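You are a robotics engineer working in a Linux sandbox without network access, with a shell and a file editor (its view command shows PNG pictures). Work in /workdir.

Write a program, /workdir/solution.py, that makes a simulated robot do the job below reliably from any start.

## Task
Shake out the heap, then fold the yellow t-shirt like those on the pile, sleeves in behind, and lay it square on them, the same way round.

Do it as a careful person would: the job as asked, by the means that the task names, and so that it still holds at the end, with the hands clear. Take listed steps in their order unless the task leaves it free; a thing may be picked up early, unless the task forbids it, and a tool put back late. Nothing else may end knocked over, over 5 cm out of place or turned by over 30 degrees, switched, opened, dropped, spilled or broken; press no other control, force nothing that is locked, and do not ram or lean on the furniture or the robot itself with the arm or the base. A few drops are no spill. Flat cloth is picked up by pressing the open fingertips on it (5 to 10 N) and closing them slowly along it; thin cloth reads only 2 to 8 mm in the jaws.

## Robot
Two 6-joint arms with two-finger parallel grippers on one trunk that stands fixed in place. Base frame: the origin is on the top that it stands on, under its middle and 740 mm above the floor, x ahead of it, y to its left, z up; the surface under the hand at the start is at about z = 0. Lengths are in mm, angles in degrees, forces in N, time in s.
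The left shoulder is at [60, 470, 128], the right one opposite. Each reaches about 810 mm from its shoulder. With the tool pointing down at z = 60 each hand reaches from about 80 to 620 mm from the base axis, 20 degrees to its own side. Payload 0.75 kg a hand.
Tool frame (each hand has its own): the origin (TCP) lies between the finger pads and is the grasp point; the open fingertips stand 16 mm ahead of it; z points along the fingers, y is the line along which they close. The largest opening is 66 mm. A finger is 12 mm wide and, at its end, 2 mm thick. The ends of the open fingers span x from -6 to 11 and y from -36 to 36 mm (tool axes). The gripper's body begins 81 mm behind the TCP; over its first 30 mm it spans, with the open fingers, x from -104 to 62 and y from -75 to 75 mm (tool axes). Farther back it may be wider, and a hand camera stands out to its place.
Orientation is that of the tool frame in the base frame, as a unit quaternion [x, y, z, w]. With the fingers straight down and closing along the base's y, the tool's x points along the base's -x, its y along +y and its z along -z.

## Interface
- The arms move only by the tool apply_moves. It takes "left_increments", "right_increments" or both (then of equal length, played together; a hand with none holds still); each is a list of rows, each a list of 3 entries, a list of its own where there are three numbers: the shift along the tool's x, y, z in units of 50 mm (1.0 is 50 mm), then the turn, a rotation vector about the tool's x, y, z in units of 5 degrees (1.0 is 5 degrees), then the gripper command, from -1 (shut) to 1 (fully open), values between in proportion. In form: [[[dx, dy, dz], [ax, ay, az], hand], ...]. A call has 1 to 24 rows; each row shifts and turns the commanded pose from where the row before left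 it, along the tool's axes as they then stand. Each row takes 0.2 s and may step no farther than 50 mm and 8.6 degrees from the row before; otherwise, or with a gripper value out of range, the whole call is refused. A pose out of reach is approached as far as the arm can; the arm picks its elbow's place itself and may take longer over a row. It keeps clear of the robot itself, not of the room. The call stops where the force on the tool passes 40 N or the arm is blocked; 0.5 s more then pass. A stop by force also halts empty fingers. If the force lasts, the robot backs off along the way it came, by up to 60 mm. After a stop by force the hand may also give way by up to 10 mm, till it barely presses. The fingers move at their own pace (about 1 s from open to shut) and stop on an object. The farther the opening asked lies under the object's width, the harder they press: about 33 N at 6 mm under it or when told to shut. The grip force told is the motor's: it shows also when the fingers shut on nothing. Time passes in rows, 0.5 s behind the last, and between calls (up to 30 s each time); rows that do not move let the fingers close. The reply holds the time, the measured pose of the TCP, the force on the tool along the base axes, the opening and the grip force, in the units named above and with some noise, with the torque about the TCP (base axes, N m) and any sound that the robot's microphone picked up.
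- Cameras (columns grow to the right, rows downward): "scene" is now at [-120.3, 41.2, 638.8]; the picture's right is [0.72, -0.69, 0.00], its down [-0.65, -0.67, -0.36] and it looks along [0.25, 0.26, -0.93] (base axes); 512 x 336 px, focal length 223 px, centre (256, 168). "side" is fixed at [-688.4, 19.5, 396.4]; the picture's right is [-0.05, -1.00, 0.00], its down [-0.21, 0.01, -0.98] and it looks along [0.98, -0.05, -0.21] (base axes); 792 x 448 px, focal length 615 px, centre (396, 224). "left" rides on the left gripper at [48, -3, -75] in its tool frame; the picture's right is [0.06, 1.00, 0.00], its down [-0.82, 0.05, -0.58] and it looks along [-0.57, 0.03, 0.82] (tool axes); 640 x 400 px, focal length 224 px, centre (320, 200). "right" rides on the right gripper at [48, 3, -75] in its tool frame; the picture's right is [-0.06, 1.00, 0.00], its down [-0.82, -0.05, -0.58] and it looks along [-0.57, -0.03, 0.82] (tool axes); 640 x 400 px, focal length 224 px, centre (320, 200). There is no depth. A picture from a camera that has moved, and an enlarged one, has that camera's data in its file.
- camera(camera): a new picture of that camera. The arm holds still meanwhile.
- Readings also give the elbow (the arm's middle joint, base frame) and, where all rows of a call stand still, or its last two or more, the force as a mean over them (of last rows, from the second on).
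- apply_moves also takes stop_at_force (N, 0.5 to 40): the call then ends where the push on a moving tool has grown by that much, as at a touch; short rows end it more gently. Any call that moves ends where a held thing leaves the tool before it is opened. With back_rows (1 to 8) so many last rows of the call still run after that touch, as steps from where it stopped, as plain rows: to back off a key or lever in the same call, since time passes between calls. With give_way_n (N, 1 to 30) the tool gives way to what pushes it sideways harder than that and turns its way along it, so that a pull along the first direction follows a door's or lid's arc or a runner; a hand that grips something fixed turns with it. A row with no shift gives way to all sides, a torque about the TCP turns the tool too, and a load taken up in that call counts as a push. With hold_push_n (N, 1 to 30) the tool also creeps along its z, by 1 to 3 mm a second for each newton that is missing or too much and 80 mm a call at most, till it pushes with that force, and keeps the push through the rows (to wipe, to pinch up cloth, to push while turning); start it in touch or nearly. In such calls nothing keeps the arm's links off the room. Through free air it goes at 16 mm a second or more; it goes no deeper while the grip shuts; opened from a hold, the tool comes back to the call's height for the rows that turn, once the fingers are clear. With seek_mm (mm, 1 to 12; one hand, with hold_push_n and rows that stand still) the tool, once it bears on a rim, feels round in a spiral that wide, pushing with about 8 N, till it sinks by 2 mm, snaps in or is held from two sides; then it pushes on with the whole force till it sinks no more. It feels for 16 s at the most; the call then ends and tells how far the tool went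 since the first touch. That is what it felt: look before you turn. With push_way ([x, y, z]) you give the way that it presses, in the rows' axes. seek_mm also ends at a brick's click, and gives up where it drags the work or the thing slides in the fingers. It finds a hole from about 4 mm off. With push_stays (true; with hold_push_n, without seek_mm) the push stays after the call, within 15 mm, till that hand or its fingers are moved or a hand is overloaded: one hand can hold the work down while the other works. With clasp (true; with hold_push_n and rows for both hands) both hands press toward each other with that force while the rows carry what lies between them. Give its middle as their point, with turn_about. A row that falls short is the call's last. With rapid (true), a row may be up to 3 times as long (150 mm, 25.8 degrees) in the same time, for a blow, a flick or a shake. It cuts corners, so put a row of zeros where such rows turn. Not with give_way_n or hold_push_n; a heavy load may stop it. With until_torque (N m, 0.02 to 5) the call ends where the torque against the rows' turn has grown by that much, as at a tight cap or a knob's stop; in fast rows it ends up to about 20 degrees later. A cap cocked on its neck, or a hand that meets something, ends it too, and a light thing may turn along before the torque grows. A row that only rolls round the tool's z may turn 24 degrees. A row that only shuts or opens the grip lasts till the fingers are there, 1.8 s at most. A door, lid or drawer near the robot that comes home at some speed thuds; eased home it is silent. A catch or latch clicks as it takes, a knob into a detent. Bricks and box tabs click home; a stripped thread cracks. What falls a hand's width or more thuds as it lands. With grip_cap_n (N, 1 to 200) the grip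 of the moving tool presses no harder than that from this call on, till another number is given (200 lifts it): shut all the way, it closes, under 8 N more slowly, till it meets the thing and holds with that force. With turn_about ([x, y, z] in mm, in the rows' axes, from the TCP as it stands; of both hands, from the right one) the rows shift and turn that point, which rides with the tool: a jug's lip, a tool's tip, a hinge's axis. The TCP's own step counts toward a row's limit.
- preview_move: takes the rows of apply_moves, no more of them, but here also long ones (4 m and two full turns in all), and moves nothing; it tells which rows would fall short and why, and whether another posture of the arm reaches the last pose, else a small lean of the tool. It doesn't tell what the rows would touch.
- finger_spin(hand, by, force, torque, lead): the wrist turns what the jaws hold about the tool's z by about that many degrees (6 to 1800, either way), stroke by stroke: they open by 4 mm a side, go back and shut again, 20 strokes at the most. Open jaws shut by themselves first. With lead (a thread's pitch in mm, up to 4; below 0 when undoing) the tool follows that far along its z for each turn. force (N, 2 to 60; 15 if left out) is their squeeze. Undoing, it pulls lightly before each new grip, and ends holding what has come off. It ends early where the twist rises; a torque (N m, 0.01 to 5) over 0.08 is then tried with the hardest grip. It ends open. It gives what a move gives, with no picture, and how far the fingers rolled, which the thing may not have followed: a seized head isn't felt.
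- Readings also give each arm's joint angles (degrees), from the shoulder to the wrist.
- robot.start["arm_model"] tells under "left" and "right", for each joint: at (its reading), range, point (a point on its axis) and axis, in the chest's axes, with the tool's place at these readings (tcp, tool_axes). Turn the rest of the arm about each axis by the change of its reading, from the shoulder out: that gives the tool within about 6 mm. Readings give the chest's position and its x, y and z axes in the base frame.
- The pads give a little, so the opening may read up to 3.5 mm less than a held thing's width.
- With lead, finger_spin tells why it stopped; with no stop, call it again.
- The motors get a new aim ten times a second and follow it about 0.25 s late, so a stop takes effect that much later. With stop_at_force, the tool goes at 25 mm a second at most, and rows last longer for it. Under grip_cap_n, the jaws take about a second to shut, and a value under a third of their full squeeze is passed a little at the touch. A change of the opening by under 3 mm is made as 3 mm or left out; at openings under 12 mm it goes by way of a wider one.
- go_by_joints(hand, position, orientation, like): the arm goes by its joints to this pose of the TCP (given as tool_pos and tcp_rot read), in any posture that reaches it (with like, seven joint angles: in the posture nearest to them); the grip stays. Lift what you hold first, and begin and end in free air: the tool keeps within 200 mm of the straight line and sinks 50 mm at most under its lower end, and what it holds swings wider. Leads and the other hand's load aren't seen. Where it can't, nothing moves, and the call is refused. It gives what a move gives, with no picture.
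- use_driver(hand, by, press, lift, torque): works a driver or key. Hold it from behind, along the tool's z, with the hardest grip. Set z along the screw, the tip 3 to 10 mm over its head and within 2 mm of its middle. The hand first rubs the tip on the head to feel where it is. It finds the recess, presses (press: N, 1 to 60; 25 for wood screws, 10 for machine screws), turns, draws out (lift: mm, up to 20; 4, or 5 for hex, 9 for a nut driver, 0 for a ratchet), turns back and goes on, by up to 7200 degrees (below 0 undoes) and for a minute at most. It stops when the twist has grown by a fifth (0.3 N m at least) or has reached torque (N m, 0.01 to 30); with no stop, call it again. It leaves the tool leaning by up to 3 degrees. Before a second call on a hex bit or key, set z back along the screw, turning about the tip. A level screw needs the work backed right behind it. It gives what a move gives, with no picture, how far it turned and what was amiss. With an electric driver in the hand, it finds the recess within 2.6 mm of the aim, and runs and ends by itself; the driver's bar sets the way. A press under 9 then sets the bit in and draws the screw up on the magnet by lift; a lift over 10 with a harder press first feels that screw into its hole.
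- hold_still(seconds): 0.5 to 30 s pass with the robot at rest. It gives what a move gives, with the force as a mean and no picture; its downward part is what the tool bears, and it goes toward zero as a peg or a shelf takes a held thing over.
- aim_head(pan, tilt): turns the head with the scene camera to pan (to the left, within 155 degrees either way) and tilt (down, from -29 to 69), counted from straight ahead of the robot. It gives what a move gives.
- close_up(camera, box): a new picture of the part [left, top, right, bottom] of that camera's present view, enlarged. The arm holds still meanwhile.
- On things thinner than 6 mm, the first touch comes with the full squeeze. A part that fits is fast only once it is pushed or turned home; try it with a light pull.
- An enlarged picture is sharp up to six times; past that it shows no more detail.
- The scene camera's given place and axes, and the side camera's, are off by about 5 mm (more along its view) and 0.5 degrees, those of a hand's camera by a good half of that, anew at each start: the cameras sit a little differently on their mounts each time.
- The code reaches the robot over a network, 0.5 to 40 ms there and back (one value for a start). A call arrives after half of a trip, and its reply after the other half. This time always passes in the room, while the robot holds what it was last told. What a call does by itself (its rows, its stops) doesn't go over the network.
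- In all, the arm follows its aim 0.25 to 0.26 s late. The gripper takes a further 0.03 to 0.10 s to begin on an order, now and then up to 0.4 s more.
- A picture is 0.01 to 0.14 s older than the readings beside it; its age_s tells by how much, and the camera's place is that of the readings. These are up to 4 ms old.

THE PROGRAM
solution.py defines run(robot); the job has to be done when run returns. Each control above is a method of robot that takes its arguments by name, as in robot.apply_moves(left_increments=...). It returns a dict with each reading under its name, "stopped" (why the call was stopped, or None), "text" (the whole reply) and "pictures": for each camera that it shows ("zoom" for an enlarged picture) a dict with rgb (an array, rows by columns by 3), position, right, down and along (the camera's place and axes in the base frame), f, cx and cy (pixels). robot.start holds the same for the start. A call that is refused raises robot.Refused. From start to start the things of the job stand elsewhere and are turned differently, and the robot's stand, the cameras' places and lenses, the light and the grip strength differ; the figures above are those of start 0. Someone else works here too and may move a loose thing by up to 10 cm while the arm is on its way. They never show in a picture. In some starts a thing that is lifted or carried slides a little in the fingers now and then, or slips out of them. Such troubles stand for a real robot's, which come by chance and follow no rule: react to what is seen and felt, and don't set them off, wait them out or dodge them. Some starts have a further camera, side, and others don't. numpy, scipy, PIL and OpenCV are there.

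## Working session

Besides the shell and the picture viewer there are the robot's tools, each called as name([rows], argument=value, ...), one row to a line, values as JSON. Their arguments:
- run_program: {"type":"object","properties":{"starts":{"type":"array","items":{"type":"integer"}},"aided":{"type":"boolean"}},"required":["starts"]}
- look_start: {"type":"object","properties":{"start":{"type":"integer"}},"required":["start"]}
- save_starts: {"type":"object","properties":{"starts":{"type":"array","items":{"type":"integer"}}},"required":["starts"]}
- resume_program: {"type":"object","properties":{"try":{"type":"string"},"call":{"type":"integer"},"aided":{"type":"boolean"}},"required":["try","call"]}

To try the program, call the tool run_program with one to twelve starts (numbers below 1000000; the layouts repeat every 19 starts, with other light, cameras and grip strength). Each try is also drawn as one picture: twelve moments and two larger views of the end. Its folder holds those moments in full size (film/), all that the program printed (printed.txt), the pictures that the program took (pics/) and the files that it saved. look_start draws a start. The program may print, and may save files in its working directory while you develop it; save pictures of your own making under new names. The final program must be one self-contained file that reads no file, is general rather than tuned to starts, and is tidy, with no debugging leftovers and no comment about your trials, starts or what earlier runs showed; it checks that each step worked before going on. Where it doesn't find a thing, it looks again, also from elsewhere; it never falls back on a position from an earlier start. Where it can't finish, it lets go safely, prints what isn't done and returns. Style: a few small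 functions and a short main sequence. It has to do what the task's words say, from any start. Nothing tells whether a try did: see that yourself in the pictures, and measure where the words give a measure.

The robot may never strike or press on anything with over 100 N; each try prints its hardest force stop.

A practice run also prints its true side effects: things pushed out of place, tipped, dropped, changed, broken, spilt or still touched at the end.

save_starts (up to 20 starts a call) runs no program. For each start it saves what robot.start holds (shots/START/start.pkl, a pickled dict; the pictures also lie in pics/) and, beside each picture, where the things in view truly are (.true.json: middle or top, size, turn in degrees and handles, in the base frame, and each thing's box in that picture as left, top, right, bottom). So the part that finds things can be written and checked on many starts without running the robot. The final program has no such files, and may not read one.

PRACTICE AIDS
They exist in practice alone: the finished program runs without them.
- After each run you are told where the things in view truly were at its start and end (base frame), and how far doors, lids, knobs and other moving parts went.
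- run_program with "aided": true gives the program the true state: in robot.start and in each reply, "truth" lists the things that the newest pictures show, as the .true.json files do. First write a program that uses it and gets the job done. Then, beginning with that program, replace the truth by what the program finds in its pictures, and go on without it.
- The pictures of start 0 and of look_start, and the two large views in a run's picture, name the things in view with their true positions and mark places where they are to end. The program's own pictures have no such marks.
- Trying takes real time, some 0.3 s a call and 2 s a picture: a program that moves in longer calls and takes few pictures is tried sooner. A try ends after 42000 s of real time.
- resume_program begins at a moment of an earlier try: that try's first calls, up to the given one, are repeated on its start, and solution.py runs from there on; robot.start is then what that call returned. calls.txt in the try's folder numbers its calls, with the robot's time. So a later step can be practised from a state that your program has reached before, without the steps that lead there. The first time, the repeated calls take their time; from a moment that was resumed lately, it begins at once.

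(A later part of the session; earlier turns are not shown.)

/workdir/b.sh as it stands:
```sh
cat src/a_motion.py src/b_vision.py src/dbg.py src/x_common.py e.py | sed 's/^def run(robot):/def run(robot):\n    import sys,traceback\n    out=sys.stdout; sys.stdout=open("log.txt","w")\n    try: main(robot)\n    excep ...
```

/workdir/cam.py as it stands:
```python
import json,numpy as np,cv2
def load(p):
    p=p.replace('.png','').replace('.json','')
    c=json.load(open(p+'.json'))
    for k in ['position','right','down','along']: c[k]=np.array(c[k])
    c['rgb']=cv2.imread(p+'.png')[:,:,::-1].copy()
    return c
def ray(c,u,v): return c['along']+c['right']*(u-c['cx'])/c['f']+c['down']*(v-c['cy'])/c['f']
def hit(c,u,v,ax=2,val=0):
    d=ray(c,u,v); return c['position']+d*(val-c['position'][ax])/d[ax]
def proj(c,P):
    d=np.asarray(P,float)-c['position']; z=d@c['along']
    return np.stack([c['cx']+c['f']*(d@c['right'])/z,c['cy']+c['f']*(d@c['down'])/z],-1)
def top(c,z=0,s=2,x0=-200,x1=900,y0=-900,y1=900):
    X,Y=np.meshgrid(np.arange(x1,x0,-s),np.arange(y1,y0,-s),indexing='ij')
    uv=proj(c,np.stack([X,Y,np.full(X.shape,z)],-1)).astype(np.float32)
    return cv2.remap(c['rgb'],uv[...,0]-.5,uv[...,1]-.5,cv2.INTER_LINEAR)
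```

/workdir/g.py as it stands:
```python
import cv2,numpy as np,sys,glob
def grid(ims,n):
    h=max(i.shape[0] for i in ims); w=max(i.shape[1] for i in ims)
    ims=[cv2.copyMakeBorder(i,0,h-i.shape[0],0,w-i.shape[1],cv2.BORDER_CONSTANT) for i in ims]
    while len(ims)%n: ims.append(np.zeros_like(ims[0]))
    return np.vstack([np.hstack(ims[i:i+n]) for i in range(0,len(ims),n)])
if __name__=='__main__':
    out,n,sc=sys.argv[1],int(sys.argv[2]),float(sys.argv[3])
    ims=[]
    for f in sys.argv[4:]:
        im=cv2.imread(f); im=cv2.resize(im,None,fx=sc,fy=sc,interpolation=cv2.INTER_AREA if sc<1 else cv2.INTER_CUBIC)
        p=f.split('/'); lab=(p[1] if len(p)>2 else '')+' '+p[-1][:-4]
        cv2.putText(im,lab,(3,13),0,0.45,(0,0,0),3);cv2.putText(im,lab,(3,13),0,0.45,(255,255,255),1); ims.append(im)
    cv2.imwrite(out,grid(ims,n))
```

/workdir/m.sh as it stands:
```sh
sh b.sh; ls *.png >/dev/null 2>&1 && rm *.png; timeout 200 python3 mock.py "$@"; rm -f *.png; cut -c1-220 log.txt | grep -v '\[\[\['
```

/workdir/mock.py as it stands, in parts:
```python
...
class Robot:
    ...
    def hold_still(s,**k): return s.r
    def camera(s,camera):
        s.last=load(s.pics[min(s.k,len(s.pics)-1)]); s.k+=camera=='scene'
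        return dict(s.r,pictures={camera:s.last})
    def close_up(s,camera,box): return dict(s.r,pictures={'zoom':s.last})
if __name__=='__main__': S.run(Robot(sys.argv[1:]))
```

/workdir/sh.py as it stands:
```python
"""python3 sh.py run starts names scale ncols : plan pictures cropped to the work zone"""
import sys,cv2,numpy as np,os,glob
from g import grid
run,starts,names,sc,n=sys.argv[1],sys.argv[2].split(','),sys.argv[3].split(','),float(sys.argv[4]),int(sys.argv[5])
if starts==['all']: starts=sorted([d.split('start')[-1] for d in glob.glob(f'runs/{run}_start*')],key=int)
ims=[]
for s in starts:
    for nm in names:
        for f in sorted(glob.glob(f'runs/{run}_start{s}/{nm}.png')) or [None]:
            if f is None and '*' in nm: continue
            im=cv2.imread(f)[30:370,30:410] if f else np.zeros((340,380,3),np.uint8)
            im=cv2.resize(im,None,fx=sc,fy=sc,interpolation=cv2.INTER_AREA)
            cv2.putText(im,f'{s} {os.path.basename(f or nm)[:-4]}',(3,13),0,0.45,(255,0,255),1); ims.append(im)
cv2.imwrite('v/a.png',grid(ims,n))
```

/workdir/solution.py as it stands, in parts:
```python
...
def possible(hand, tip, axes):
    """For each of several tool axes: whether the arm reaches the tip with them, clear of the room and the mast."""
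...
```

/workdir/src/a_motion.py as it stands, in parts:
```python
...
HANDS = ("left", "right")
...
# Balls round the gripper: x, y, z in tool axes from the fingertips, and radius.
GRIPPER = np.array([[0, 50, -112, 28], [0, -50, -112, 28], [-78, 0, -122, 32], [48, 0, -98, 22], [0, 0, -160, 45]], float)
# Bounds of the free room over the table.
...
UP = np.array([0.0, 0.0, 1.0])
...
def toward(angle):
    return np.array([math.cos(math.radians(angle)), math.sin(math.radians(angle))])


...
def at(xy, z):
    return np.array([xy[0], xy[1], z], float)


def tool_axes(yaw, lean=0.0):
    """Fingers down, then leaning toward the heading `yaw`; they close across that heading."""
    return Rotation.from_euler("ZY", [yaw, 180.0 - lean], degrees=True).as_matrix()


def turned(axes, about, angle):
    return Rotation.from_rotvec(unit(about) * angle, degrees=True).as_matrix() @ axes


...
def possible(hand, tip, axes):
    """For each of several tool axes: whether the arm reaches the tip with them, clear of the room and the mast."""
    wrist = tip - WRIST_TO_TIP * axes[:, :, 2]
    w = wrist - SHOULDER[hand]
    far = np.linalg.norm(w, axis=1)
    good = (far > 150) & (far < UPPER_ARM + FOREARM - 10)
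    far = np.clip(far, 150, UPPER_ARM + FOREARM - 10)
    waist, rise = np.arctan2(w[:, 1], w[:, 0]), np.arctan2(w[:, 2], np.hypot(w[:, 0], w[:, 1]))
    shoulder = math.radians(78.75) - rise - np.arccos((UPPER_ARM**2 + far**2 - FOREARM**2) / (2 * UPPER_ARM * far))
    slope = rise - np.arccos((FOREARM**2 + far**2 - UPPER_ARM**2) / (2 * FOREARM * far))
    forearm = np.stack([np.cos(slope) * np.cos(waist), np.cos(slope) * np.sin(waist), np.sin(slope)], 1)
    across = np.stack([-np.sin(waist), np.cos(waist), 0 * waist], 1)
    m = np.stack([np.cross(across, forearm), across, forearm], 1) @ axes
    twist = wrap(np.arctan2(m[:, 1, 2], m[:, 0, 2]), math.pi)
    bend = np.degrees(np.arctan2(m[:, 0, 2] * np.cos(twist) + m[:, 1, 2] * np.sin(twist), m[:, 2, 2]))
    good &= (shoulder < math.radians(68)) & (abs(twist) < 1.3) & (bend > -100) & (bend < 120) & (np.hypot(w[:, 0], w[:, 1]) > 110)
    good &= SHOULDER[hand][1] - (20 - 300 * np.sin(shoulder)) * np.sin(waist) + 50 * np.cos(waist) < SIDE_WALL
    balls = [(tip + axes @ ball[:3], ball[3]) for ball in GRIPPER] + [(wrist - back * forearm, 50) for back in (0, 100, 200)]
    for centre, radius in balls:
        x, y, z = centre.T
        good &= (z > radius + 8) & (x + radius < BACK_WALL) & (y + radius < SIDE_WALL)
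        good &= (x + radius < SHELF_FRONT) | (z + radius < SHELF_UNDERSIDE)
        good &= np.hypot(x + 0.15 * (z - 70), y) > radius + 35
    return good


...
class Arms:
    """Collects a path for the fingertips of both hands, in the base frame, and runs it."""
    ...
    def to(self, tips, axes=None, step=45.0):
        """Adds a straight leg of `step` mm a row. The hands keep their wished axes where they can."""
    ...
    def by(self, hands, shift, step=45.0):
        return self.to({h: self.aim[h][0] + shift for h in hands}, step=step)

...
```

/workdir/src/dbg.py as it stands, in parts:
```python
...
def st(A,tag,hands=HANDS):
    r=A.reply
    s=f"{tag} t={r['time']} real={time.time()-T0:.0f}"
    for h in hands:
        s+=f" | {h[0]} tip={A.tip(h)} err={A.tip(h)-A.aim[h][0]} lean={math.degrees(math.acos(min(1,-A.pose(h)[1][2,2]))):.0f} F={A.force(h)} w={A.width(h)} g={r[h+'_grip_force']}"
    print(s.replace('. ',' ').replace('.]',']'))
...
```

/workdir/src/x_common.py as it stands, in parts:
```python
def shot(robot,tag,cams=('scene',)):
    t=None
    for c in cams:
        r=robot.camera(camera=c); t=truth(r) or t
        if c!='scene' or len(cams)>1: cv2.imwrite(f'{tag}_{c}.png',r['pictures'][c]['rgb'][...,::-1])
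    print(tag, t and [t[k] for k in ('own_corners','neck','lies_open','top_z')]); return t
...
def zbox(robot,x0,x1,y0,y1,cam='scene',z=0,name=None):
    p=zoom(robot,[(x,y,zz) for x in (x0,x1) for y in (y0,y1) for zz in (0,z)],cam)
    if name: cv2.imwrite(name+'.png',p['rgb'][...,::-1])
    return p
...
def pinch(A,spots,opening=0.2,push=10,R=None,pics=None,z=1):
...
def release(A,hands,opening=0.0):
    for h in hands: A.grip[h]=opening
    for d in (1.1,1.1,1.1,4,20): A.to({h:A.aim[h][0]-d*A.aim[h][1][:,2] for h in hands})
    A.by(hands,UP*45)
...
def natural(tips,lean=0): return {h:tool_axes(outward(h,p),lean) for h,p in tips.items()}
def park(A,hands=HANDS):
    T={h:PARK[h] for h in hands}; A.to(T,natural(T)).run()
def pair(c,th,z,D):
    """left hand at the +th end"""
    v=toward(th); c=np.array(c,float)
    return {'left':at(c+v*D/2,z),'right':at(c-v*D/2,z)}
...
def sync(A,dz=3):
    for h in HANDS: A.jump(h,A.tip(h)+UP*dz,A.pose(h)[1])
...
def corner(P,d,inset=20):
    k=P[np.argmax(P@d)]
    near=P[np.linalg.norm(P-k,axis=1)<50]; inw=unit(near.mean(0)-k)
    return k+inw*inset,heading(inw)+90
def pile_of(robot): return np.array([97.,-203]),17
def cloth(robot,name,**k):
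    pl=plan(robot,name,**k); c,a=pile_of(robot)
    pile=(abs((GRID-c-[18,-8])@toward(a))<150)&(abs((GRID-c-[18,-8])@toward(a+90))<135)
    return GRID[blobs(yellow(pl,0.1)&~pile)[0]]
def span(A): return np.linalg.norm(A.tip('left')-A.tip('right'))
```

```bash
cd /workdir; cut -c1-250 runs/010_start1/log.txt; cd runs/010_start1; python3 ../../g.py ../../v/b.png 4 0.6 hh_*.png sh_*.png u1_*.png end_*.png q*.png p1*.png; cd ../..; python3 sh.py 010 1 'lay[1-4]*' 1.3 4
```

```text
laid t=55.1 real=110 | l tip=[592 388  23] err=[-8  0 -7] lean=16 F=[-12   2   0] w=2.9 g=11.6 | r tip=[ 595 -107   19] err=[ -5   0 -11] lean=17 F=[7 5 3] w=3.5 g=33.3
lay0 [[[243.0, 287.0, 2.0], [255.0, -42.0, 12.0], [591.0, -117.0, 28.0], [607.0, 373.0, 29.0]], [512.0, 130.0, 2.0], 0.75, 43.0]
{'left': (array([262., 288.]), 46.640347569360344), 'right': (array([269., -33.]), 140.1103358054549)}
down t=59.6 real=151 | l tip=[264 289   3] err=[2 0 2] lean=0 F=[ 2  1 12] w=39.7 g=0.1 | r tip=[270 -35   1] err=[ 1 -1  0] lean=0 F=[ 2  0 10] w=39.7 g=0.0
p0 [[[244.0, 287.0, 2.0], [259.0, -47.0, 14.0], [618.0, -125.0, 9.0], [610.0, 386.0, 6.0]], [512.0, 128.0, 2.0], 0.76, 29.0]
pinch t=61.2 real=174 | l tip=[263 286   2] err=[ 1 -2  3] lean=1 F=[ 0 -1 17] w=2.9 g=33.3 | r tip=[270 -34  -1] err=[ 1 -1  1] lean=0 F=[ 0 -1 10] w=1.9 g=32.7
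p1 [[[252.0, 291.0, 1.0], [265.0, -41.0, 19.0], [618.0, -125.0, 9.0], [610.0, 386.0, 7.0]], [512.0, 128.0, 2.0], 0.75, 29.0]
D 328.2757923656461
HH t=66.3 real=246 | l tip=[189 275 517] err=[-1  1 -3] lean=43 F=[ -5  -1 -14] w=2.7 g=33.2 | r tip=[194 -42 501] err=[  4  12 -19] lean=48 F=[ 1  3 -1] w=1.9 g=32.9
hh [[[198.0, 280.0, 506.0], [183.0, -60.0, 516.0], [165.0, -54.0, 127.0], [179.0, 291.0, 152.0]], [205.0, 145.0, 60.0], 0.15, 530.0]
laid t=71.4 real=322 | l tip=[622 294   8] err=[-3  0 -8] lean=23 F=[ 6 -2  3] w=2.7 g=33.1 | r tip=[620 -34   4] err=[ -5   0 -12] lean=35 F=[-12  -7   2] w=1.9 g=33.3
lay1 [[[610.0, 291.0, 5.0], [620.0, -52.0, 24.0], [266.0, -102.0, 15.0], [286.0, 378.0, 7.0]], [188.0, 142.0, 2.0], 0.89, 31.0]
up t=75.8 real=377 | l tip=[196 269 513] err=[ 6 -5 -7] lean=34 F=[  0  -1 -10] w=2.7 g=33.2 | r tip=[193 -44 505] err=[  3  10 -15] lean=48 F=[  0  -4 -12] w=1.9 g=33.0
6
flung t=80.7 real=432 | l tip=[101 287  11] err=[ 1 -2  1] lean=6 F=[ 1 -0  5] w=2.7 g=32.9 | r tip=[102 -40   9] err=[ 2 -0 -1] lean=0 F=[1 3 4] w=1.8 g=32.8
lay2 [[[88.0, 288.0, 4.0], [88.0, -43.0, 14.0], [462.0, -68.0, 1.0], [479.0, 279.0, 13.0]], [333.0, 121.0, 3.0], 0.7, 37.0]
top 460.0 hem 90.0
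down t=89.0 real=469 | l tip=[447  25   3] err=[1 0 2] lean=10 F=[  8 -10  15] w=39.7 g=0.4 | r tip=[105  25   2] err=[ 1 -0  1] lean=0 F=[ 1  3 11] w=39.8 g=0.1
q0 [[[88.0, 288.0, 4.0], [87.0, -43.0, 14.0], [462.0, -68.0, 1.0], [480.0, 279.0, 12.0]], [334.0, 121.0, 2.0], 0.71, 37.0]
pinch t=90.7 real=493 | l tip=[447  26   3] err=[ 1  1 -1] lean=10 F=[-6  8  5] w=5.3 g=14.3 | r tip=[105  26   2] err=[1 1 2] lean=0 F=[ 1  8 14] w=3.8 g=18.7
q1 [[[84.0, 279.0, 2.0], [89.0, -24.0, 12.0], [468.0, -55.0, 2.0], [482.0, 268.0, 10.0]], [336.0, 112.0, 2.0], 0.68, 38.0]
side hang t=93.9 real=539 | l tip=[532 102 381] err=[  8  -8 -34] lean=51 F=[ 0  2 -7] w=4.5 g=33.1 | r tip=[183 121 386] err=[  6  11 -29] lean=51 F=[ 8 19 12] w=3.2 g=33.1
sh [[[159.0, 125.0, 137.0], [170.0, 107.0, 344.0], [529.0, 28.0, 258.0], [525.0, 157.0, 35.0]], [489.0, 67.0, 252.0], 0.16, 402.0]
U1 t=97.0 real=578 | l tip=[522 211 207] err=[-2 -4 -3] lean=10 F=[-0 -1  1] w=4.2 g=33.3 | r tip=[179 211 195] err=[  2  -4 -15] lean=43 F=[ -4 -20  -6] w=3.2 g=32.8
u1 [[[157.0, 151.0, 14.0], [173.0, 198.0, 149.0], [538.0, 146.0, 77.0], [511.0, 9.0, 8.0]], [463.0, 186.0, 84.0], 0.3, 224.0]
U2 t=99.6 real=619 | l tip=[522  16  10] err=[-2  6 -4] lean=21 F=[-15  17   5] w=4.2 g=33.1 | r tip=[174  11   4] err=[ -2   1 -10] lean=1 F=[ 3 15  5] w=3.0 g=33.4
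lay3 [[[153.0, 141.0, 4.0], [168.0, 25.0, 1.0], [535.0, 93.0, 5.0], [516.0, 7.0, 1.0]], [457.0, 125.0, 8.0], 0.44, 43.0]
lay4 [[[153.0, 141.0, 4.0], [169.0, 28.0, 2.0], [534.0, 94.0, 5.0], [512.0, 8.0, 1.0]], [457.0, 126.0, 7.0], 0.45, 42.0]
end [[[153.0, 141.0, 4.0], [169.0, 28.0, 2.0], [534.0, 94.0, 5.0], [512.0, 8.0, 1.0]], [457.0, 126.0, 7.0], 0.45, 42.0]
```

View /workdir/v/a.png

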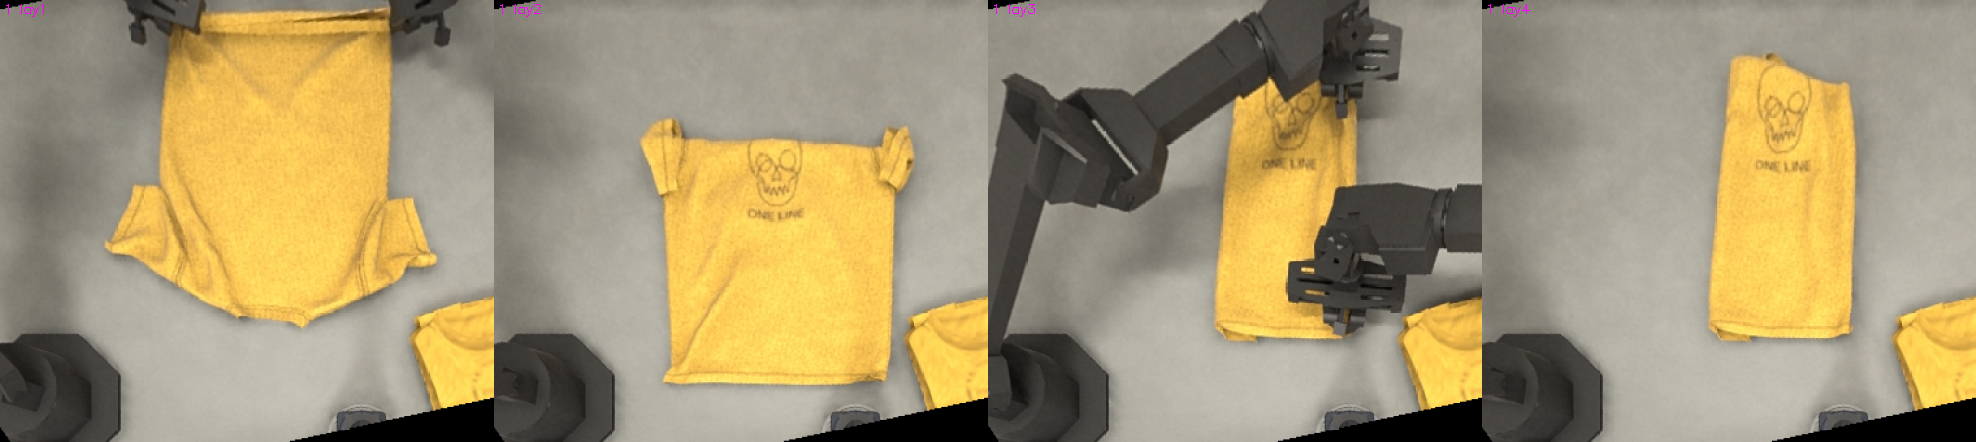

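View /workdir/v/b.png

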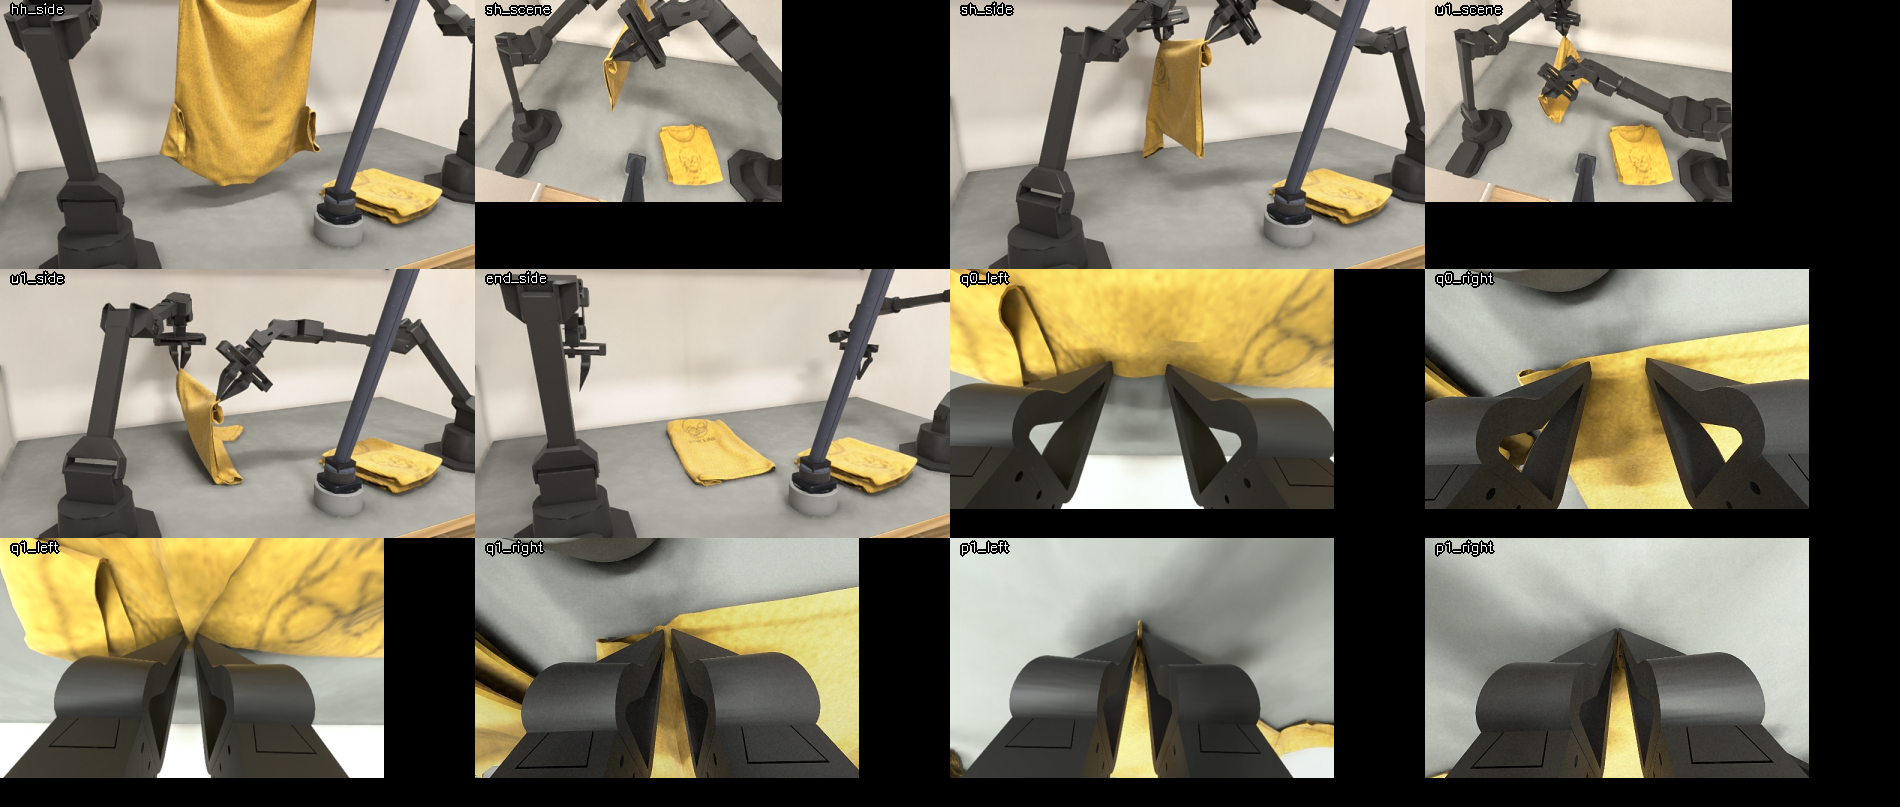

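```bash
cd /workdir
cp e.py e010.py; cat > e.py <<'EOF'
def run(robot):
    A=Arms(robot); sync(A)
    D=495
    T=pair((150,80),80,440,D); A.to(T,natural(T)); T=pair((520,150),90,35,D); A.to(T,natural(T)).to(pair((600,140),90,30,D)).run(); st(A,'laid')
    P=cloth(robot,'lay0'); P=P[P[:,0]<400]
    release(A,HANDS,0.2)
    spots={'left':corner(P,toward(135),9),'right':corner(P,toward(-135),9)}; print(spots)
    pinch(A,spots,pics='p')
    D=span(A)+12; print('D',D)
    T=pair((340,110),90,520,D); A.by(HANDS,UP*60).to(T,natural(T,50))
    T=pair((615,110),90,520,D); A.to(T,natural(T,90)).run(); st(A,'HH'); shot(robot,'hh',('side',))
    T=pair((160,125),90,35,D); A.to(T,natural(T)).to(pair((100,125),90,10,D)).run(); st(A,'laid')
    release(A,HANDS); park(A)
    P=cloth(robot,'lay1')
    for x in (60,340):
        for y in (-160,120): zbox(robot,x,x+300,y,y+310)
    B=P[(P[:,0]>150)&(P[:,0]<300)]; y=B[:,1].mean()-105
    top=P[abs(P[:,1]-y)<6][:,0].max(); hem=P[abs(P[:,1]-y)<6][:,0].min(); print('y',y,'top',top,'hem',hem)
    pinch(A,{'left':((top-14,y),90),'right':((hem+12,y),90)},pics='q')
    D=span(A)+6
    A.by(HANDS,UP*60).to(pair((340,-10),0,400,D)).run(); st(A,'side hang')
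    shot(robot,'sh',('side','scene'))
    A.to(pair((345,215),0,210,D)).to(pair((345,130),0,180,D)).to(pair((345,40),0,70,D)).to(pair((345,10),0,14,D)).run(); st(A,'U2')
    release(A,HANDS,-0.3); park(A)
    P=cloth(robot,'lay2'); shot(robot,'strip',('side',))
    top=P[:,0].max(); hem=np.percentile(P[:,0],1); x=(top+hem)/2-5; Q=P[abs(P[:,0]-x)<10][:,1]; print(top,hem,x,Q.min(),Q.max())
    R={'left':tool_axes(-90,25),'right':tool_axes(90,15)}
    pinch(A,{'left':((x,Q.max()-14),0),'right':((x,Q.min()+14),0)},R=R,pics='r',z=3)
    D=span(A)+6; m=(x,(Q.min()+Q.max())/2)
    c,a=pile_of(robot); u=toward(a)
    A.by(HANDS,UP*60).to(pair(m,90,320,D)).run(); st(A,'mid hang'); shot(robot,'mh',('side','scene'))
    R={'left':tool_axes(a-90,40),'right':tool_axes(a+90,0)}
    A.to(pair(c+u*160,a+90,315,D),R).run(); st(A,'over'); shot(robot,'ov',('side','scene'))
    A.to(pair(c-u*85,a+90,70,D)).to(pair(c-u*115,a+90,56,D)).run(); st(A,'on'); shot(robot,'on',('side','scene','left','right'))
    release(A,HANDS,-0.3); A.by(HANDS,np.array([60,0,100.])); park(A)
    zbox(robot,c[0]-190,c[0]+190,c[1]-190,c[1]+190,z=60,name='end_top'); zbox(robot,c[0]-190,c[0]+190,c[1]-190,c[1]+190,z=100,cam='side',name='end_side')
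EOF
sh m.sh runs/010_start1/pics/0{40,40,40}_scene.png | tail -22; ls runs/010_start1/pics/*zoom.png
```

```text
Traceback (most recent call last):
  File "/workdir/solution.py", line 303, in run
    try: main(robot)
         ~~~~^^^^^^^
  File "/workdir/solution.py", line 310, in main
    P=cloth(robot,'lay0'); P=P[P[:,0]<400]
  File "/workdir/solution.py", line 296, in cloth
    pl=plan(robot,name,**k); c,a=pile_of(robot)
  File "/workdir/solution.py", line 289, in plan
    zp=zbox(robot,*box); pl=from_above([zp],z); cv2.imwrite(name+'.png',pl[...,::-1]); shot(robot,name); return pl
  File "/workdir/solution.py", line 242, in zbox
    p=zoom(robot,[(x,y,zz) for x in (x0,x1) for y in (y0,y1) for zz in (0,z)],cam)
  File "/workdir/solution.py", line 237, in zoom
    pic=robot.camera(camera=cam)['pictures'][cam]
        ~~~~~~~~~~~~^^^^^^^^^^^^
  File "/workdir/mock.py", line 33, in camera
    s.last=load(s.pics[min(s.k,len(s.pics)-1)]); s.k+=camera=='scene'
           ~~~~^^^^^^^^^^^^^^^^^^^^^^^^^^^^^^^^
  File "/workdir/cam.py", line 4, in load
    c=json.load(open(p+'.json'))
                ~~~~^^^^^^^^^^^
FileNotFoundError: [Errno 2] No such file or directory: 'runs/010_start1/pics/040_scene.json'
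runs/010_start1/pics/045_zoom.png
runs/010_start1/pics/051_zoom.png
runs/010_start1/pics/066_zoom.png
runs/010_start1/pics/073_zoom.png
runs/010_start1/pics/076_zoom.png
runs/010_start1/pics/078_zoom.png
runs/010_start1/pics/080_zoom.png
runs/010_start1/pics/082_zoom.png
runs/010_start1/pics/098_zoom.png
runs/010_start1/pics/102_zoom.png
```

```bash
cd /workdir && python3 - <<'EOF'
s=open('mock.py').read()
a=s.index("    def camera"); b=s.index("if __name__")
s=s[:a]+"""    def camera(s,camera): return dict(s.r,pictures={camera:load('runs/007_start1/pics/004_scene.png')})
    def close_up(s,camera,box):
        if s.r['time']!=s.t: s.t=s.r['time']; s.last=load(s.pics[min(s.k,len(s.pics)-1)]); s.k+=1
        return dict(s.r,pictures={'zoom':s.last})
"""+s[b:]
s=s.replace("s.k=0;","s.k=0; s.t=-1;")
open('mock.py','w').write(s)
EOF
sh m.sh runs/010_start1/pics/{045,051,102}_zoom.png | tail -22
```

```text
  !! left [635.  31.   2.] None
  !! left [636.  30.   2.] None
  !! left [638.  29.   2.] None
  !! left [640.  28.   2.] None
  !! left [642.  26.   2.] None
  !! left [642.  26.   1.] None
  !! left [642.  26.  -0.] None
  !! left [642.  26.  -1.] None
  !! left [642.  26.  -0.] None
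pinch t=36.4 real=2 | l tip=[642  26 -16] err=[ 0  0 -0] lean=0 F=[-0 -0  0] w=3 g=0.1 | r tip=[264  26 -14] err=[ 0  0 -0] lean=0 F=[-1  0  1] w=3 g=0.2
  !! left [640.  28.   2.] None
  !! left [638.  29.   3.] None
  !! left [636.  30.   4.] None
  !! left [635.  31.   5.] None
side hang t=40.7 real=2 | l tip=[532 -10 400] err=[ 0 -0 -0] lean=69 F=[-0 -0  0] w=3 g=0.1 | r tip=[148 -10 400] err=[0 0 0] lean=27 F=[-1  0  1] w=3 g=0.2
U2 t=44.8 real=2 | l tip=[537  10  14] err=[ 0 -0 -0] lean=21 F=[-0 -0  0] w=3 g=0.1 | r tip=[153  10  14] err=[ 0  0 -0] lean=0 F=[-1  0  1] w=3 g=0.2
598.0 164.0 376.0 -12.0 200.0
down t=52.4 real=3 | l tip=[376 186   3] err=[ 0  0 -0] lean=25 F=[-0 -0  0] w=39.6 g=0.1 | r tip=[376   2   3] err=[ 0  0 -0] lean=15 F=[-1  0  1] w=39.6 g=0.2
pinch t=53.9 real=3 | l tip=[376 186  -9] err=[ 0  0 -0] lean=25 F=[-0 -0  0] w=3 g=0.1 | r tip=[376   2 -13] err=[ 0  0 -0] lean=15 F=[-1  0  1] w=3 g=0.2
mid hang t=56.2 real=3 | l tip=[376 189 320] err=[ 0 -0 -0] lean=25 F=[-0 -0  0] w=3 g=0.1 | r tip=[376  -1 320] err=[0 0 0] lean=32 F=[-1  0  1] w=3 g=0.2
over t=58.1 real=3 | l tip=[222 -65 315] err=[ 0  0 -0] lean=40 F=[-0 -0  0] w=3 g=0.1 | r tip=[ 278 -247  315] err=[ 0 -0  0] lean=0 F=[-1  0  1] w=3 g=0.2
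on t=62.2 real=3 | l tip=[ -41 -146   56] err=[ 0  0 -0] lean=42 F=[-0 -0  0] w=3 g=0.1 | r tip=[  15 -327   56] err=[-0 -0 -0] lean=0 F=[-1  0  1] w=3 g=0.2
```

```bash
cd /workdir && head -12 log.txt | cut -c1-200 | grep -v '\[\[\['; python3 - <<'EOF'
import sys; sys.path.insert(0,'/workdir')
from solution import *
for p in [(-41,-146,56),(-12,-137,70),(30,-125,115),(100,-100,180),(6,-85,56),(-60,-120,56)]:
    print(p)
    yaws=np.arange(-200,-39,10)
    print('    ',' '.join(f'{y:4d}' for y in yaws))
    for l in range(0,80,10):
        print(f'{l:4d}',' '.join('   #' if o else '   .' for o in possible('left',np.array(p,float),np.array([tool_axes(y,l) for y in yaws]))))
EOF
```

```text
laid t=6.6 real=0 | l tip=[600 388  30] err=[ 0  0 -0] lean=18 F=[-0 -0  0] w=66.0 g=0.1 | r tip=[ 600 -108   30] err=[ 0 -0 -0] lean=18 F=[-1  0  1] w=66.0 g=0.2
{'left': (array([395., 454.]), -20.89826464317025), 'right': (array([298.,  -6.]), 133.80167377484145)}
down t=11.3 real=1 | l tip=[395 454   1] err=[ 0  0 -0] lean=0 F=[-0 -0  0] w=39.6 g=0.1 | r tip=[298  -6   1] err=[-0  0 -0] lean=0 F=[-1  0  1] w=39.6 g=0.2
pinch t=12.8 real=1 | l tip=[395 454 -10] err=[ 0  0 -0] lean=0 F=[-0 -0  0] w=3 g=0.1 | r tip=[298  -6 -14] err=[-0  0 -0] lean=0 F=[-1  0  1] w=3 g=0.2
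D 481.3580323009207
HH t=19.4 real=1 | l tip=[615 351 520] err=[0 0 0] lean=90 F=[-0 -0  0] w=3 g=0.1 | r tip=[ 615 -131  520] err=[ 0 -0  0] lean=90 F=[-1  0  1] w=3 g=0.2
laid t=24.5 real=1 | l tip=[100 366  10] err=[ 0  0 -0] lean=21 F=[-0 -0  0] w=3 g=0.1 | r tip=[ 100 -116   10] err=[-0 -0 -0] lean=0 F=[-1  0  1] w=3 g=0.2
(-41, -146, 56)
     -200 -190 -180 -170 -160 -150 -140 -130 -120 -110 -100  -90  -80  -70  -60  -50  -40
   0    .    .    .    .    .    .    .    .    .    .    .    .    .    .    .    .    .
  10    .    .    .    .    .    .    .    .    .    .    .    .    .    .    .    .    .
  20    .    .    .    .    .    .    .    .    .    .    .    .    .    .    .    .    .
  30    .    .    .    .    #    .    .    .    .    .    .    .    .    .    .    .    .
  40    .    .    .    .    #    #    .    .    .    .    .    .    .    .    .    #    #
  50    .    .    .    #    #    .    .    .    .    .    .    .    .    .    .    #    #
  60    .    .    .    #    #    .    .    .    .    .    .    .    .    .    .    #    #
  70    .    .    .    #    .    .    .    .    .    .    .    .    .    .    .    .    .
(-12, -137, 70)
     -200 -190 -180 -170 -160 -150 -140 -130 -120 -110 -100  -90  -80  -70  -60  -50  -40
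   0    .    .    .    .    .    .    .    .    .    .    .    .    .    .    .    .    .
  10    .    .    .    .    .    .    .    .    .    .    .    .    .    .    .    .    .
  20    .    .    .    .    .    .    .    .    .    .    .    .    .    .    .    .    .
  30    .    .    .    .    #    #    #    .    .    .    .    .    .    .    .    .    .
  40    .    .    .    .    #    #    .    .    .    .    .    .    .    .    .    .    .
  50    .    .    .    #    #    #    .    .    .    .    .    .    .    .    .    .    .
  60    .    .    .    #    #    #    .    .    .    .    .    .    .    .    .    .    .
  70    .    .    .    #    #    .    .    .    .    .    .    .    .    .    .    .    .
(30, -125, 115)
     -200 -190 -180 -170 -160 -150 -140 -130 -120 -110 -100  -90  -80  -70  -60  -50  -40
   0    .    .    .    .    .    .    .    .    .    .    .    .    .    .    .    .    .
  10    .    .    .    .    .    .    .    .    .    .    .    .    .    .    .    .    .
  20    .    .    .    .    .    #    #    #    #    #    #    .    .    .    .    .    .
  30    .    .    .    .    #    #    #    #    .    .    .    .    .    .    .    .    .
  40    .    .    .    .    #    #    #    #    .    .    .    .    .    .    .    .    .
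  50    .    .    .    #    #    #    #    #    .    .    .    .    .    .    .    .    .
  60    .    .    .    #    #    #    #    #    .    .    .    .    .    .    .    .    .
  70    .    .    .    #    #    .    .    .    .    .    .    .    .    .    .    .    .
(100, -100, 180)
     -200 -190 -180 -170 -160 -150 -140 -130 -120 -110 -100  -90  -80  -70  -60  -50  -40
   0    .    .    .    .    .    .    .    .    .    .    .    .    .    .    .    .    .
  10    .    .    .    .    .    .    .    .    .    .    .    .    .    .    .    .    .
  20    .    .    .    .    .    .    #    #    #    #    #    #    #    #    #    #    #
  30    .    .    .    .    .    #    #    #    #    #    #    #    #    #    #    .    .
  40    .    .    .    .    #    #    #    #    #    #    #    #    #    #    .    .    .
  50    .    .    .    .    #    #    #    #    #    #    #    #    #    .    .    .    .
  60    .    .    .    .    #    #    #    #    #    #    #    #    .    .    .    .    .
  70    .    .    .    .    #    #    .    .    .    .    #    #    .    .    .    .    .
(6, -85, 56)
     -200 -190 -180 -170 -160 -150 -140 -130 -120 -110 -100  -90  -80  -70  -60  -50  -40
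   0    .    .    .    .    .    .    .    .    .    .    .    .    .    .    .    .    .
  10    .    .    .    .    .    .    .    .    .    .    .    .    .    .    .    .    .
  20    #    #    #    .    .    .    .    .    .    .    .    .    .    .    .    .    .
  30    .    #    #    #    .    .    .    .    .    .    .    .    .    .    .    .    .
  40    .    #    #    #    #    .    .    .    .    .    .    .    .    .    .    .    .
  50    .    .    #    #    #    #    .    .    .    .    .    .    .    .    .    .    .
  60    .    .    #    #    #    #    .    .    .    .    .    .    .    .    .    .    .
  70    .    .    #    #    .    .    .    .    .    .    .    .    .    .    .    .    .
(-60, -120, 56)
     -200 -190 -180 -170 -160 -150 -140 -130 -120 -110 -100  -90  -80  -70  -60  -50  -40
   0    .    .    .    .    .    .    .    .    .    .    .    .    .    .    .    .    .
  10    .    .    .    .    .    .    .    .    .    .    .    .    .    .    .    .    .
  20    .    .    .    .    .    .    .    .    .    .    .    .    .    .    .    .    .
  30    .    .    .    .    .    .    .    .    .    .    .    .    .    .    .    #    #
  40    .    .    .    .    .    .    .    .    .    .    .    .    .    .    .    #    #
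  50    .    .    #    .    .    .    .    .    .    .    .    .    .    .    .    #    #
  60    .    .    #    #    .    .    .    .    .    .    .    .    .    .    .    #    #
  70    .    .    .    #    .    .    .    .    .    .    .    .    .    .    .    .    .
```

```bash
cd /workdir && python3 - <<'EOF'
s=open('src/a_motion.py').read()
s=s.replace("[(wrist - back * forearm, 50) for back in (0, 100, 200)]","[(wrist, 45)]\n    balls += [(wrist - back * forearm, 35) for back in (50, 100, 150, 200)]")
s=s.replace("[0, 0, -160, 45]","[0, 0, -160, 40]")
open('src/a_motion.py','w').write(s)
s=open('e.py').read()
s=s.replace("R={'left':tool_axes(a-90,40),","R={'left':turned(tool_axes(a-90),at(toward(-140-90),0),35),")
open('e.py','w').write(s)
EOF
sh m.sh runs/007_start1/pics/040_zoom.png runs/010_start1/pics/{073,102}_zoom.png | tail -22
```

```text
laid t=6.6 real=0 | l tip=[600 388  30] err=[ 0  0 -0] lean=18 F=[-0 -0  0] w=66.0 g=0.1 | r tip=[ 600 -108   30] err=[ 0 -0 -0] lean=18 F=[-1  0  1] w=66.0 g=0.2
{'left': (array([391., 447.]), -18.313235227831626), 'right': (array([302.,  -7.]), 139.11264600765233)}
down t=11.3 real=0 | l tip=[391 447   1] err=[ 0  0 -0] lean=0 F=[-0 -0  0] w=39.6 g=0.1 | r tip=[302  -7   1] err=[ 0  0 -0] lean=0 F=[-1  0  1] w=39.6 g=0.2
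pinch t=12.8 real=1 | l tip=[391 447 -10] err=[ 0  0 -0] lean=0 F=[-0 -0  0] w=3 g=0.1 | r tip=[302  -7 -14] err=[ 0  0 -0] lean=0 F=[-1  0  1] w=3 g=0.2
D 475.3464200189616
HH t=19.8 real=1 | l tip=[615 348 520] err=[0 0 0] lean=90 F=[-0 -0  0] w=3 g=0.1 | r tip=[ 615 -128  520] err=[ 0 -0 -0] lean=90 F=[-1  0  1] w=3 g=0.2
laid t=24.5 real=1 | l tip=[100 363  10] err=[-0  0 -0] lean=21 F=[-0 -0  0] w=3 g=0.1 | r tip=[ 100 -113   10] err=[ 0  0 -0] lean=0 F=[-1  0  1] w=3 g=0.2
y 16.37221215225786 top 460.0 hem 90.0
down t=34.2 real=2 | l tip=[446  16   1] err=[-0  0 -0] lean=10 F=[-0 -0  0] w=39.6 g=0.1 | r tip=[102  16   1] err=[ 0  0 -0] lean=0 F=[-1  0  1] w=39.6 g=0.2
pinch t=35.7 real=2 | l tip=[446  16 -16] err=[-0  0 -0] lean=10 F=[-0 -0  0] w=3 g=0.1 | r tip=[102  16 -12] err=[ 0  0 -0] lean=0 F=[-1  0  1] w=3 g=0.2
side hang t=38.2 real=2 | l tip=[515 -10 400] err=[-0 -0 -0] lean=65 F=[-0 -0  0] w=3 g=0.1 | r tip=[165 -10 400] err=[ 0  0 -0] lean=30 F=[-1  0  1] w=3 g=0.2
U2 t=42.3 real=2 | l tip=[520  10  14] err=[ 0 -0 -0] lean=22 F=[-0 -0  0] w=3 g=0.1 | r tip=[170  10  14] err=[ 0  0 -0] lean=0 F=[-1  0  1] w=3 g=0.2
598.0 164.0 376.0 -12.0 200.0
down t=49.7 real=3 | l tip=[376 186   3] err=[ 0 -0 -0] lean=25 F=[-0 -0  0] w=39.6 g=0.1 | r tip=[376   2   3] err=[ 0  0 -0] lean=15 F=[-1  0  1] w=39.6 g=0.2
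pinch t=51.2 real=3 | l tip=[376 186  -9] err=[ 0 -0 -0] lean=25 F=[-0 -0  0] w=3 g=0.1 | r tip=[376   2 -13] err=[ 0  0 -0] lean=15 F=[-1  0  1] w=3 g=0.2
mid hang t=53.5 real=3 | l tip=[376 189 320] err=[-0 -0  0] lean=25 F=[-0 -0  0] w=3 g=0.1 | r tip=[376  -1 320] err=[ 0  0 -0] lean=32 F=[-1  0  1] w=3 g=0.2
over t=55.4 real=3 | l tip=[222 -65 315] err=[-0 -0  0] lean=42 F=[-0 -0  0] w=3 g=0.1 | r tip=[ 278 -247  315] err=[ 0 -0 -0] lean=0 F=[-1  0  1] w=3 g=0.2
on t=57.7 real=3 | l tip=[ -41 -146   56] err=[ 0 -0 -0] lean=35 F=[-0 -0  0] w=3 g=0.1 | r tip=[  15 -327   56] err=[ 0 -0 -0] lean=0 F=[-1  0  1] w=3 g=0.2
```

resume_program(try="007_start1", call=36, aided=true)

```text
start 1: the program ran to its end; ended at 111 s after 66 calls; force stops 0; side effects: none; picture: runs/011_start1/film.png
truly, at the start (base frame, mm): yellow t-shirt middle [79.0, 212.0, 36.0], its own corners (two of the hem, then the upper outer ends) [[6.0, 216.0, 3.0], [91.0, 233.0, 20.0], [95.0, 111.0, 1.0], [25.0, 289.0, 1.0]], the middle of its top edge [171.0, 164.0, 3.0], 17% lying open; folded yellow t-shirt middle [97.0, -203.0, 31.0], turned -73.0 degrees; folded yellow t-shirt middle [106.0, -190.0, 10.0], turned -76.0 degrees
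truly, at the end (base frame, mm): yellow t-shirt middle [92.0, -213.0, 51.0], its own corners (two of the hem, then the upper outer ends) [[158.0, -66.0, 2.0], [216.0, -307.0, 25.0], [166.0, -266.0, 54.0], [179.0, -141.0, 46.0]], the middle of its top edge [209.0, -203.0, 50.0], 36% lying open; folded yellow t-shirt middle [99.0, -204.0, 31.0], turned -77.0 degrees; folded yellow t-shirt middle [108.0, -190.0, 10.0], turned -78.0 degrees
```

```bash
cd /workdir; cut -c1-250 runs/011_start1/log.txt | grep -v '^[pqr][01]'; cd runs/011_start1; python3 ../../g.py ../../v/b.png 4 0.6 hh_*.png sh_side.png strip_side.png r[01]_*.png mh_side.png ov_side.png on_*.png end_*.png; cd ../..; python3 sh.py 011 1 'lay[1-4]*' 1.3 4
```

```text
laid t=55.1 real=86 | l tip=[592 387  23] err=[-8 -0 -7] lean=17 F=[-12   2   0] w=2.7 g=11.6 | r tip=[ 593 -108   19] err=[ -7  -1 -11] lean=16 F=[-19 -12  -0] w=3.5 g=33.3
lay0 [[[241.0, 287.0, 2.0], [254.0, -43.0, 13.0], [589.0, -119.0, 28.0], [608.0, 373.0, 29.0]], [509.0, 130.0, 2.0], 0.75, 43.0]
{'left': (array([255., 290.]), 50.47286546106503), 'right': (array([264., -37.]), 138.73128900740926)}
down t=59.5 real=124 | l tip=[257 290   3] err=[2 0 2] lean=0 F=[ 1  1 10] w=39.7 g=0.1 | r tip=[264 -39   1] err=[ 0 -1 -0] lean=0 F=[2 2 9] w=39.7 g=0.0
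pinch t=61.2 real=147 | l tip=[257 288   2] err=[ 2 -2  3] lean=1 F=[ 1 -1 16] w=2.6 g=33.3 | r tip=[265 -38  -1] err=[ 1 -1  1] lean=0 F=[ 1  0 11] w=1.8 g=32.7
D 338.24328297474773
HH t=67.6 real=227 | l tip=[615 275 507] err=[  0  -5 -13] lean=88 F=[-11   2  -9] w=2.2 g=33.1 | r tip=[616 -52 504] err=[  1   7 -16] lean=99 F=[-17  -3  -6] w=1.8 g=33.3
hh [[[606.0, 266.0, 503.0], [621.0, -78.0, 505.0], [596.0, -104.0, 143.0], [572.0, 293.0, 152.0]], [584.0, 114.0, 73.0], 0.12, 531.0]
laid t=71.9 real=279 | l tip=[101 293  12] err=[ 1 -1  2] lean=6 F=[ 1 -2  5] w=2.2 g=33.2 | r tip=[101 -45  12] err=[ 1 -1  2] lean=0 F=[1 2 3] w=1.8 g=33.0
lay1 [[[87.0, 290.0, 3.0], [87.0, -51.0, 6.0], [432.0, -75.0, 1.0], [462.0, 290.0, 1.0]], [561.0, 110.0, 2.0], 0.93, 27.0]
y 17.094992980814226 top 564.0 hem 88.0
down t=79.8 real=316 | l tip=[549  18   1] err=[-1  1  0] lean=35 F=[ 1 -0  7] w=39.0 g=0.1 | r tip=[99 17  1] err=[-1 -0  0] lean=0 F=[0 3 7] w=39.7 g=0.1
pinch t=81.5 real=348 | l tip=[551  15   1] err=[ 1 -2  7] lean=36 F=[ 3 -6 10] w=3.5 g=11.6 | r tip=[99 20  1] err=[-1  3  5] lean=1 F=[-0  5 14] w=4.2 g=7.7
side hang t=84.1 real=389 | l tip=[573 -20 360] err=[  4 -10 -40] lean=76 F=[-3  2 -4] w=3.4 g=10.6 | r tip=[113  -8 392] err=[ 2  2 -8] lean=26 F=[ -2 -14 -14] w=3.8 g=6.7
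sh [[[77.0, -5.0, 134.0], [101.0, -24.0, 343.0], [474.0, -75.0, 237.0], [446.0, -49.0, 10.0]], [566.0, -26.0, 272.0], 0.13, 407.0]
U2 t=88.2 real=447 | l tip=[573  14   8] err=[-1  4 -6] lean=35 F=[-5  6  3] w=3.4 g=10.8 | r tip=[114  11   4] err=[ -2   1 -10] lean=1 F=[ 2 14  3] w=3.8 g=6.0
lay2 [[[93.0, 146.0, 2.0], [114.0, 46.0, 2.0], [496.0, 102.0, 6.0], [447.0, -7.0, 1.0]], [575.0, 86.0, 2.0], 0.51, 28.0]
strip [[[93.0, 146.0, 2.0], [114.0, 46.0, 2.0], [496.0, 102.0, 6.0], [447.0, -7.0, 1.0]], [575.0, 86.0, 2.0], 0.51, 28.0]
604.0 110.0 352.0 -10.0 188.0
down t=96.1 real=506 | l tip=[354 173  10] err=[ 2 -1  7] lean=25 F=[ 0  2 14] w=39.5 g=0.4 | r tip=[353   2   2] err=[ 1 -2 -1] lean=15 F=[2 2 6] w=39.8 g=0.0
pinch t=97.8 real=533 | l tip=[352 172   8] err=[-0 -2  5] lean=25 F=[-1 -0 12] w=2.6 g=6.3 | r tip=[353   5  -0] err=[1 1 3] lean=15 F=[ 1  2 11] w=4.2 g=7.1
mid hang t=100.0 real=572 | l tip=[350 176 314] err=[-2 -0 -6] lean=25 F=[-9  4 -8] w=2.4 g=5.9 | r tip=[351   4 309] err=[ -1   2 -11] lean=28 F=[-11 -14 -11] w=3.8 g=5.8
mh [[[320.0, 209.0, 59.0], [335.0, -15.0, 76.0], [367.0, 25.0, 131.0], [344.0, 118.0, 95.0]], [418.0, 69.0, 85.0], 0.18, 327.0]
over t=102.1 real=599 | l tip=[225 -69 305] err=[  1   4 -10] lean=38 F=[ -8  16 -10] w=2.4 g=5.3 | r tip=[ 279 -232  306] err=[ 4  7 -9] lean=1 F=[7 7 6] w=3.7 g=5.7
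ov [[[142.0, -72.0, 57.0], [243.0, -278.0, 77.0], [262.0, -227.0, 124.0], [203.0, -128.0, 83.0]], [275.0, -169.0, 65.0], 0.17, 317.0]
on t=104.5 real=643 | l tip=[ -36 -148   48] err=[ 2  5 -8] lean=34 F=[-0 16  0] w=2.6 g=6.1 | r tip=[  15 -318   60] err=[2 1 4] lean=0 F=[0 2 6] w=3.7 g=6.3
on [[[149.0, -63.0, 3.0], [220.0, -300.0, 27.0], [167.0, -261.0, 55.0], [172.0, -135.0, 47.0]], [205.0, -194.0, 53.0], 0.36, 82.0]
```

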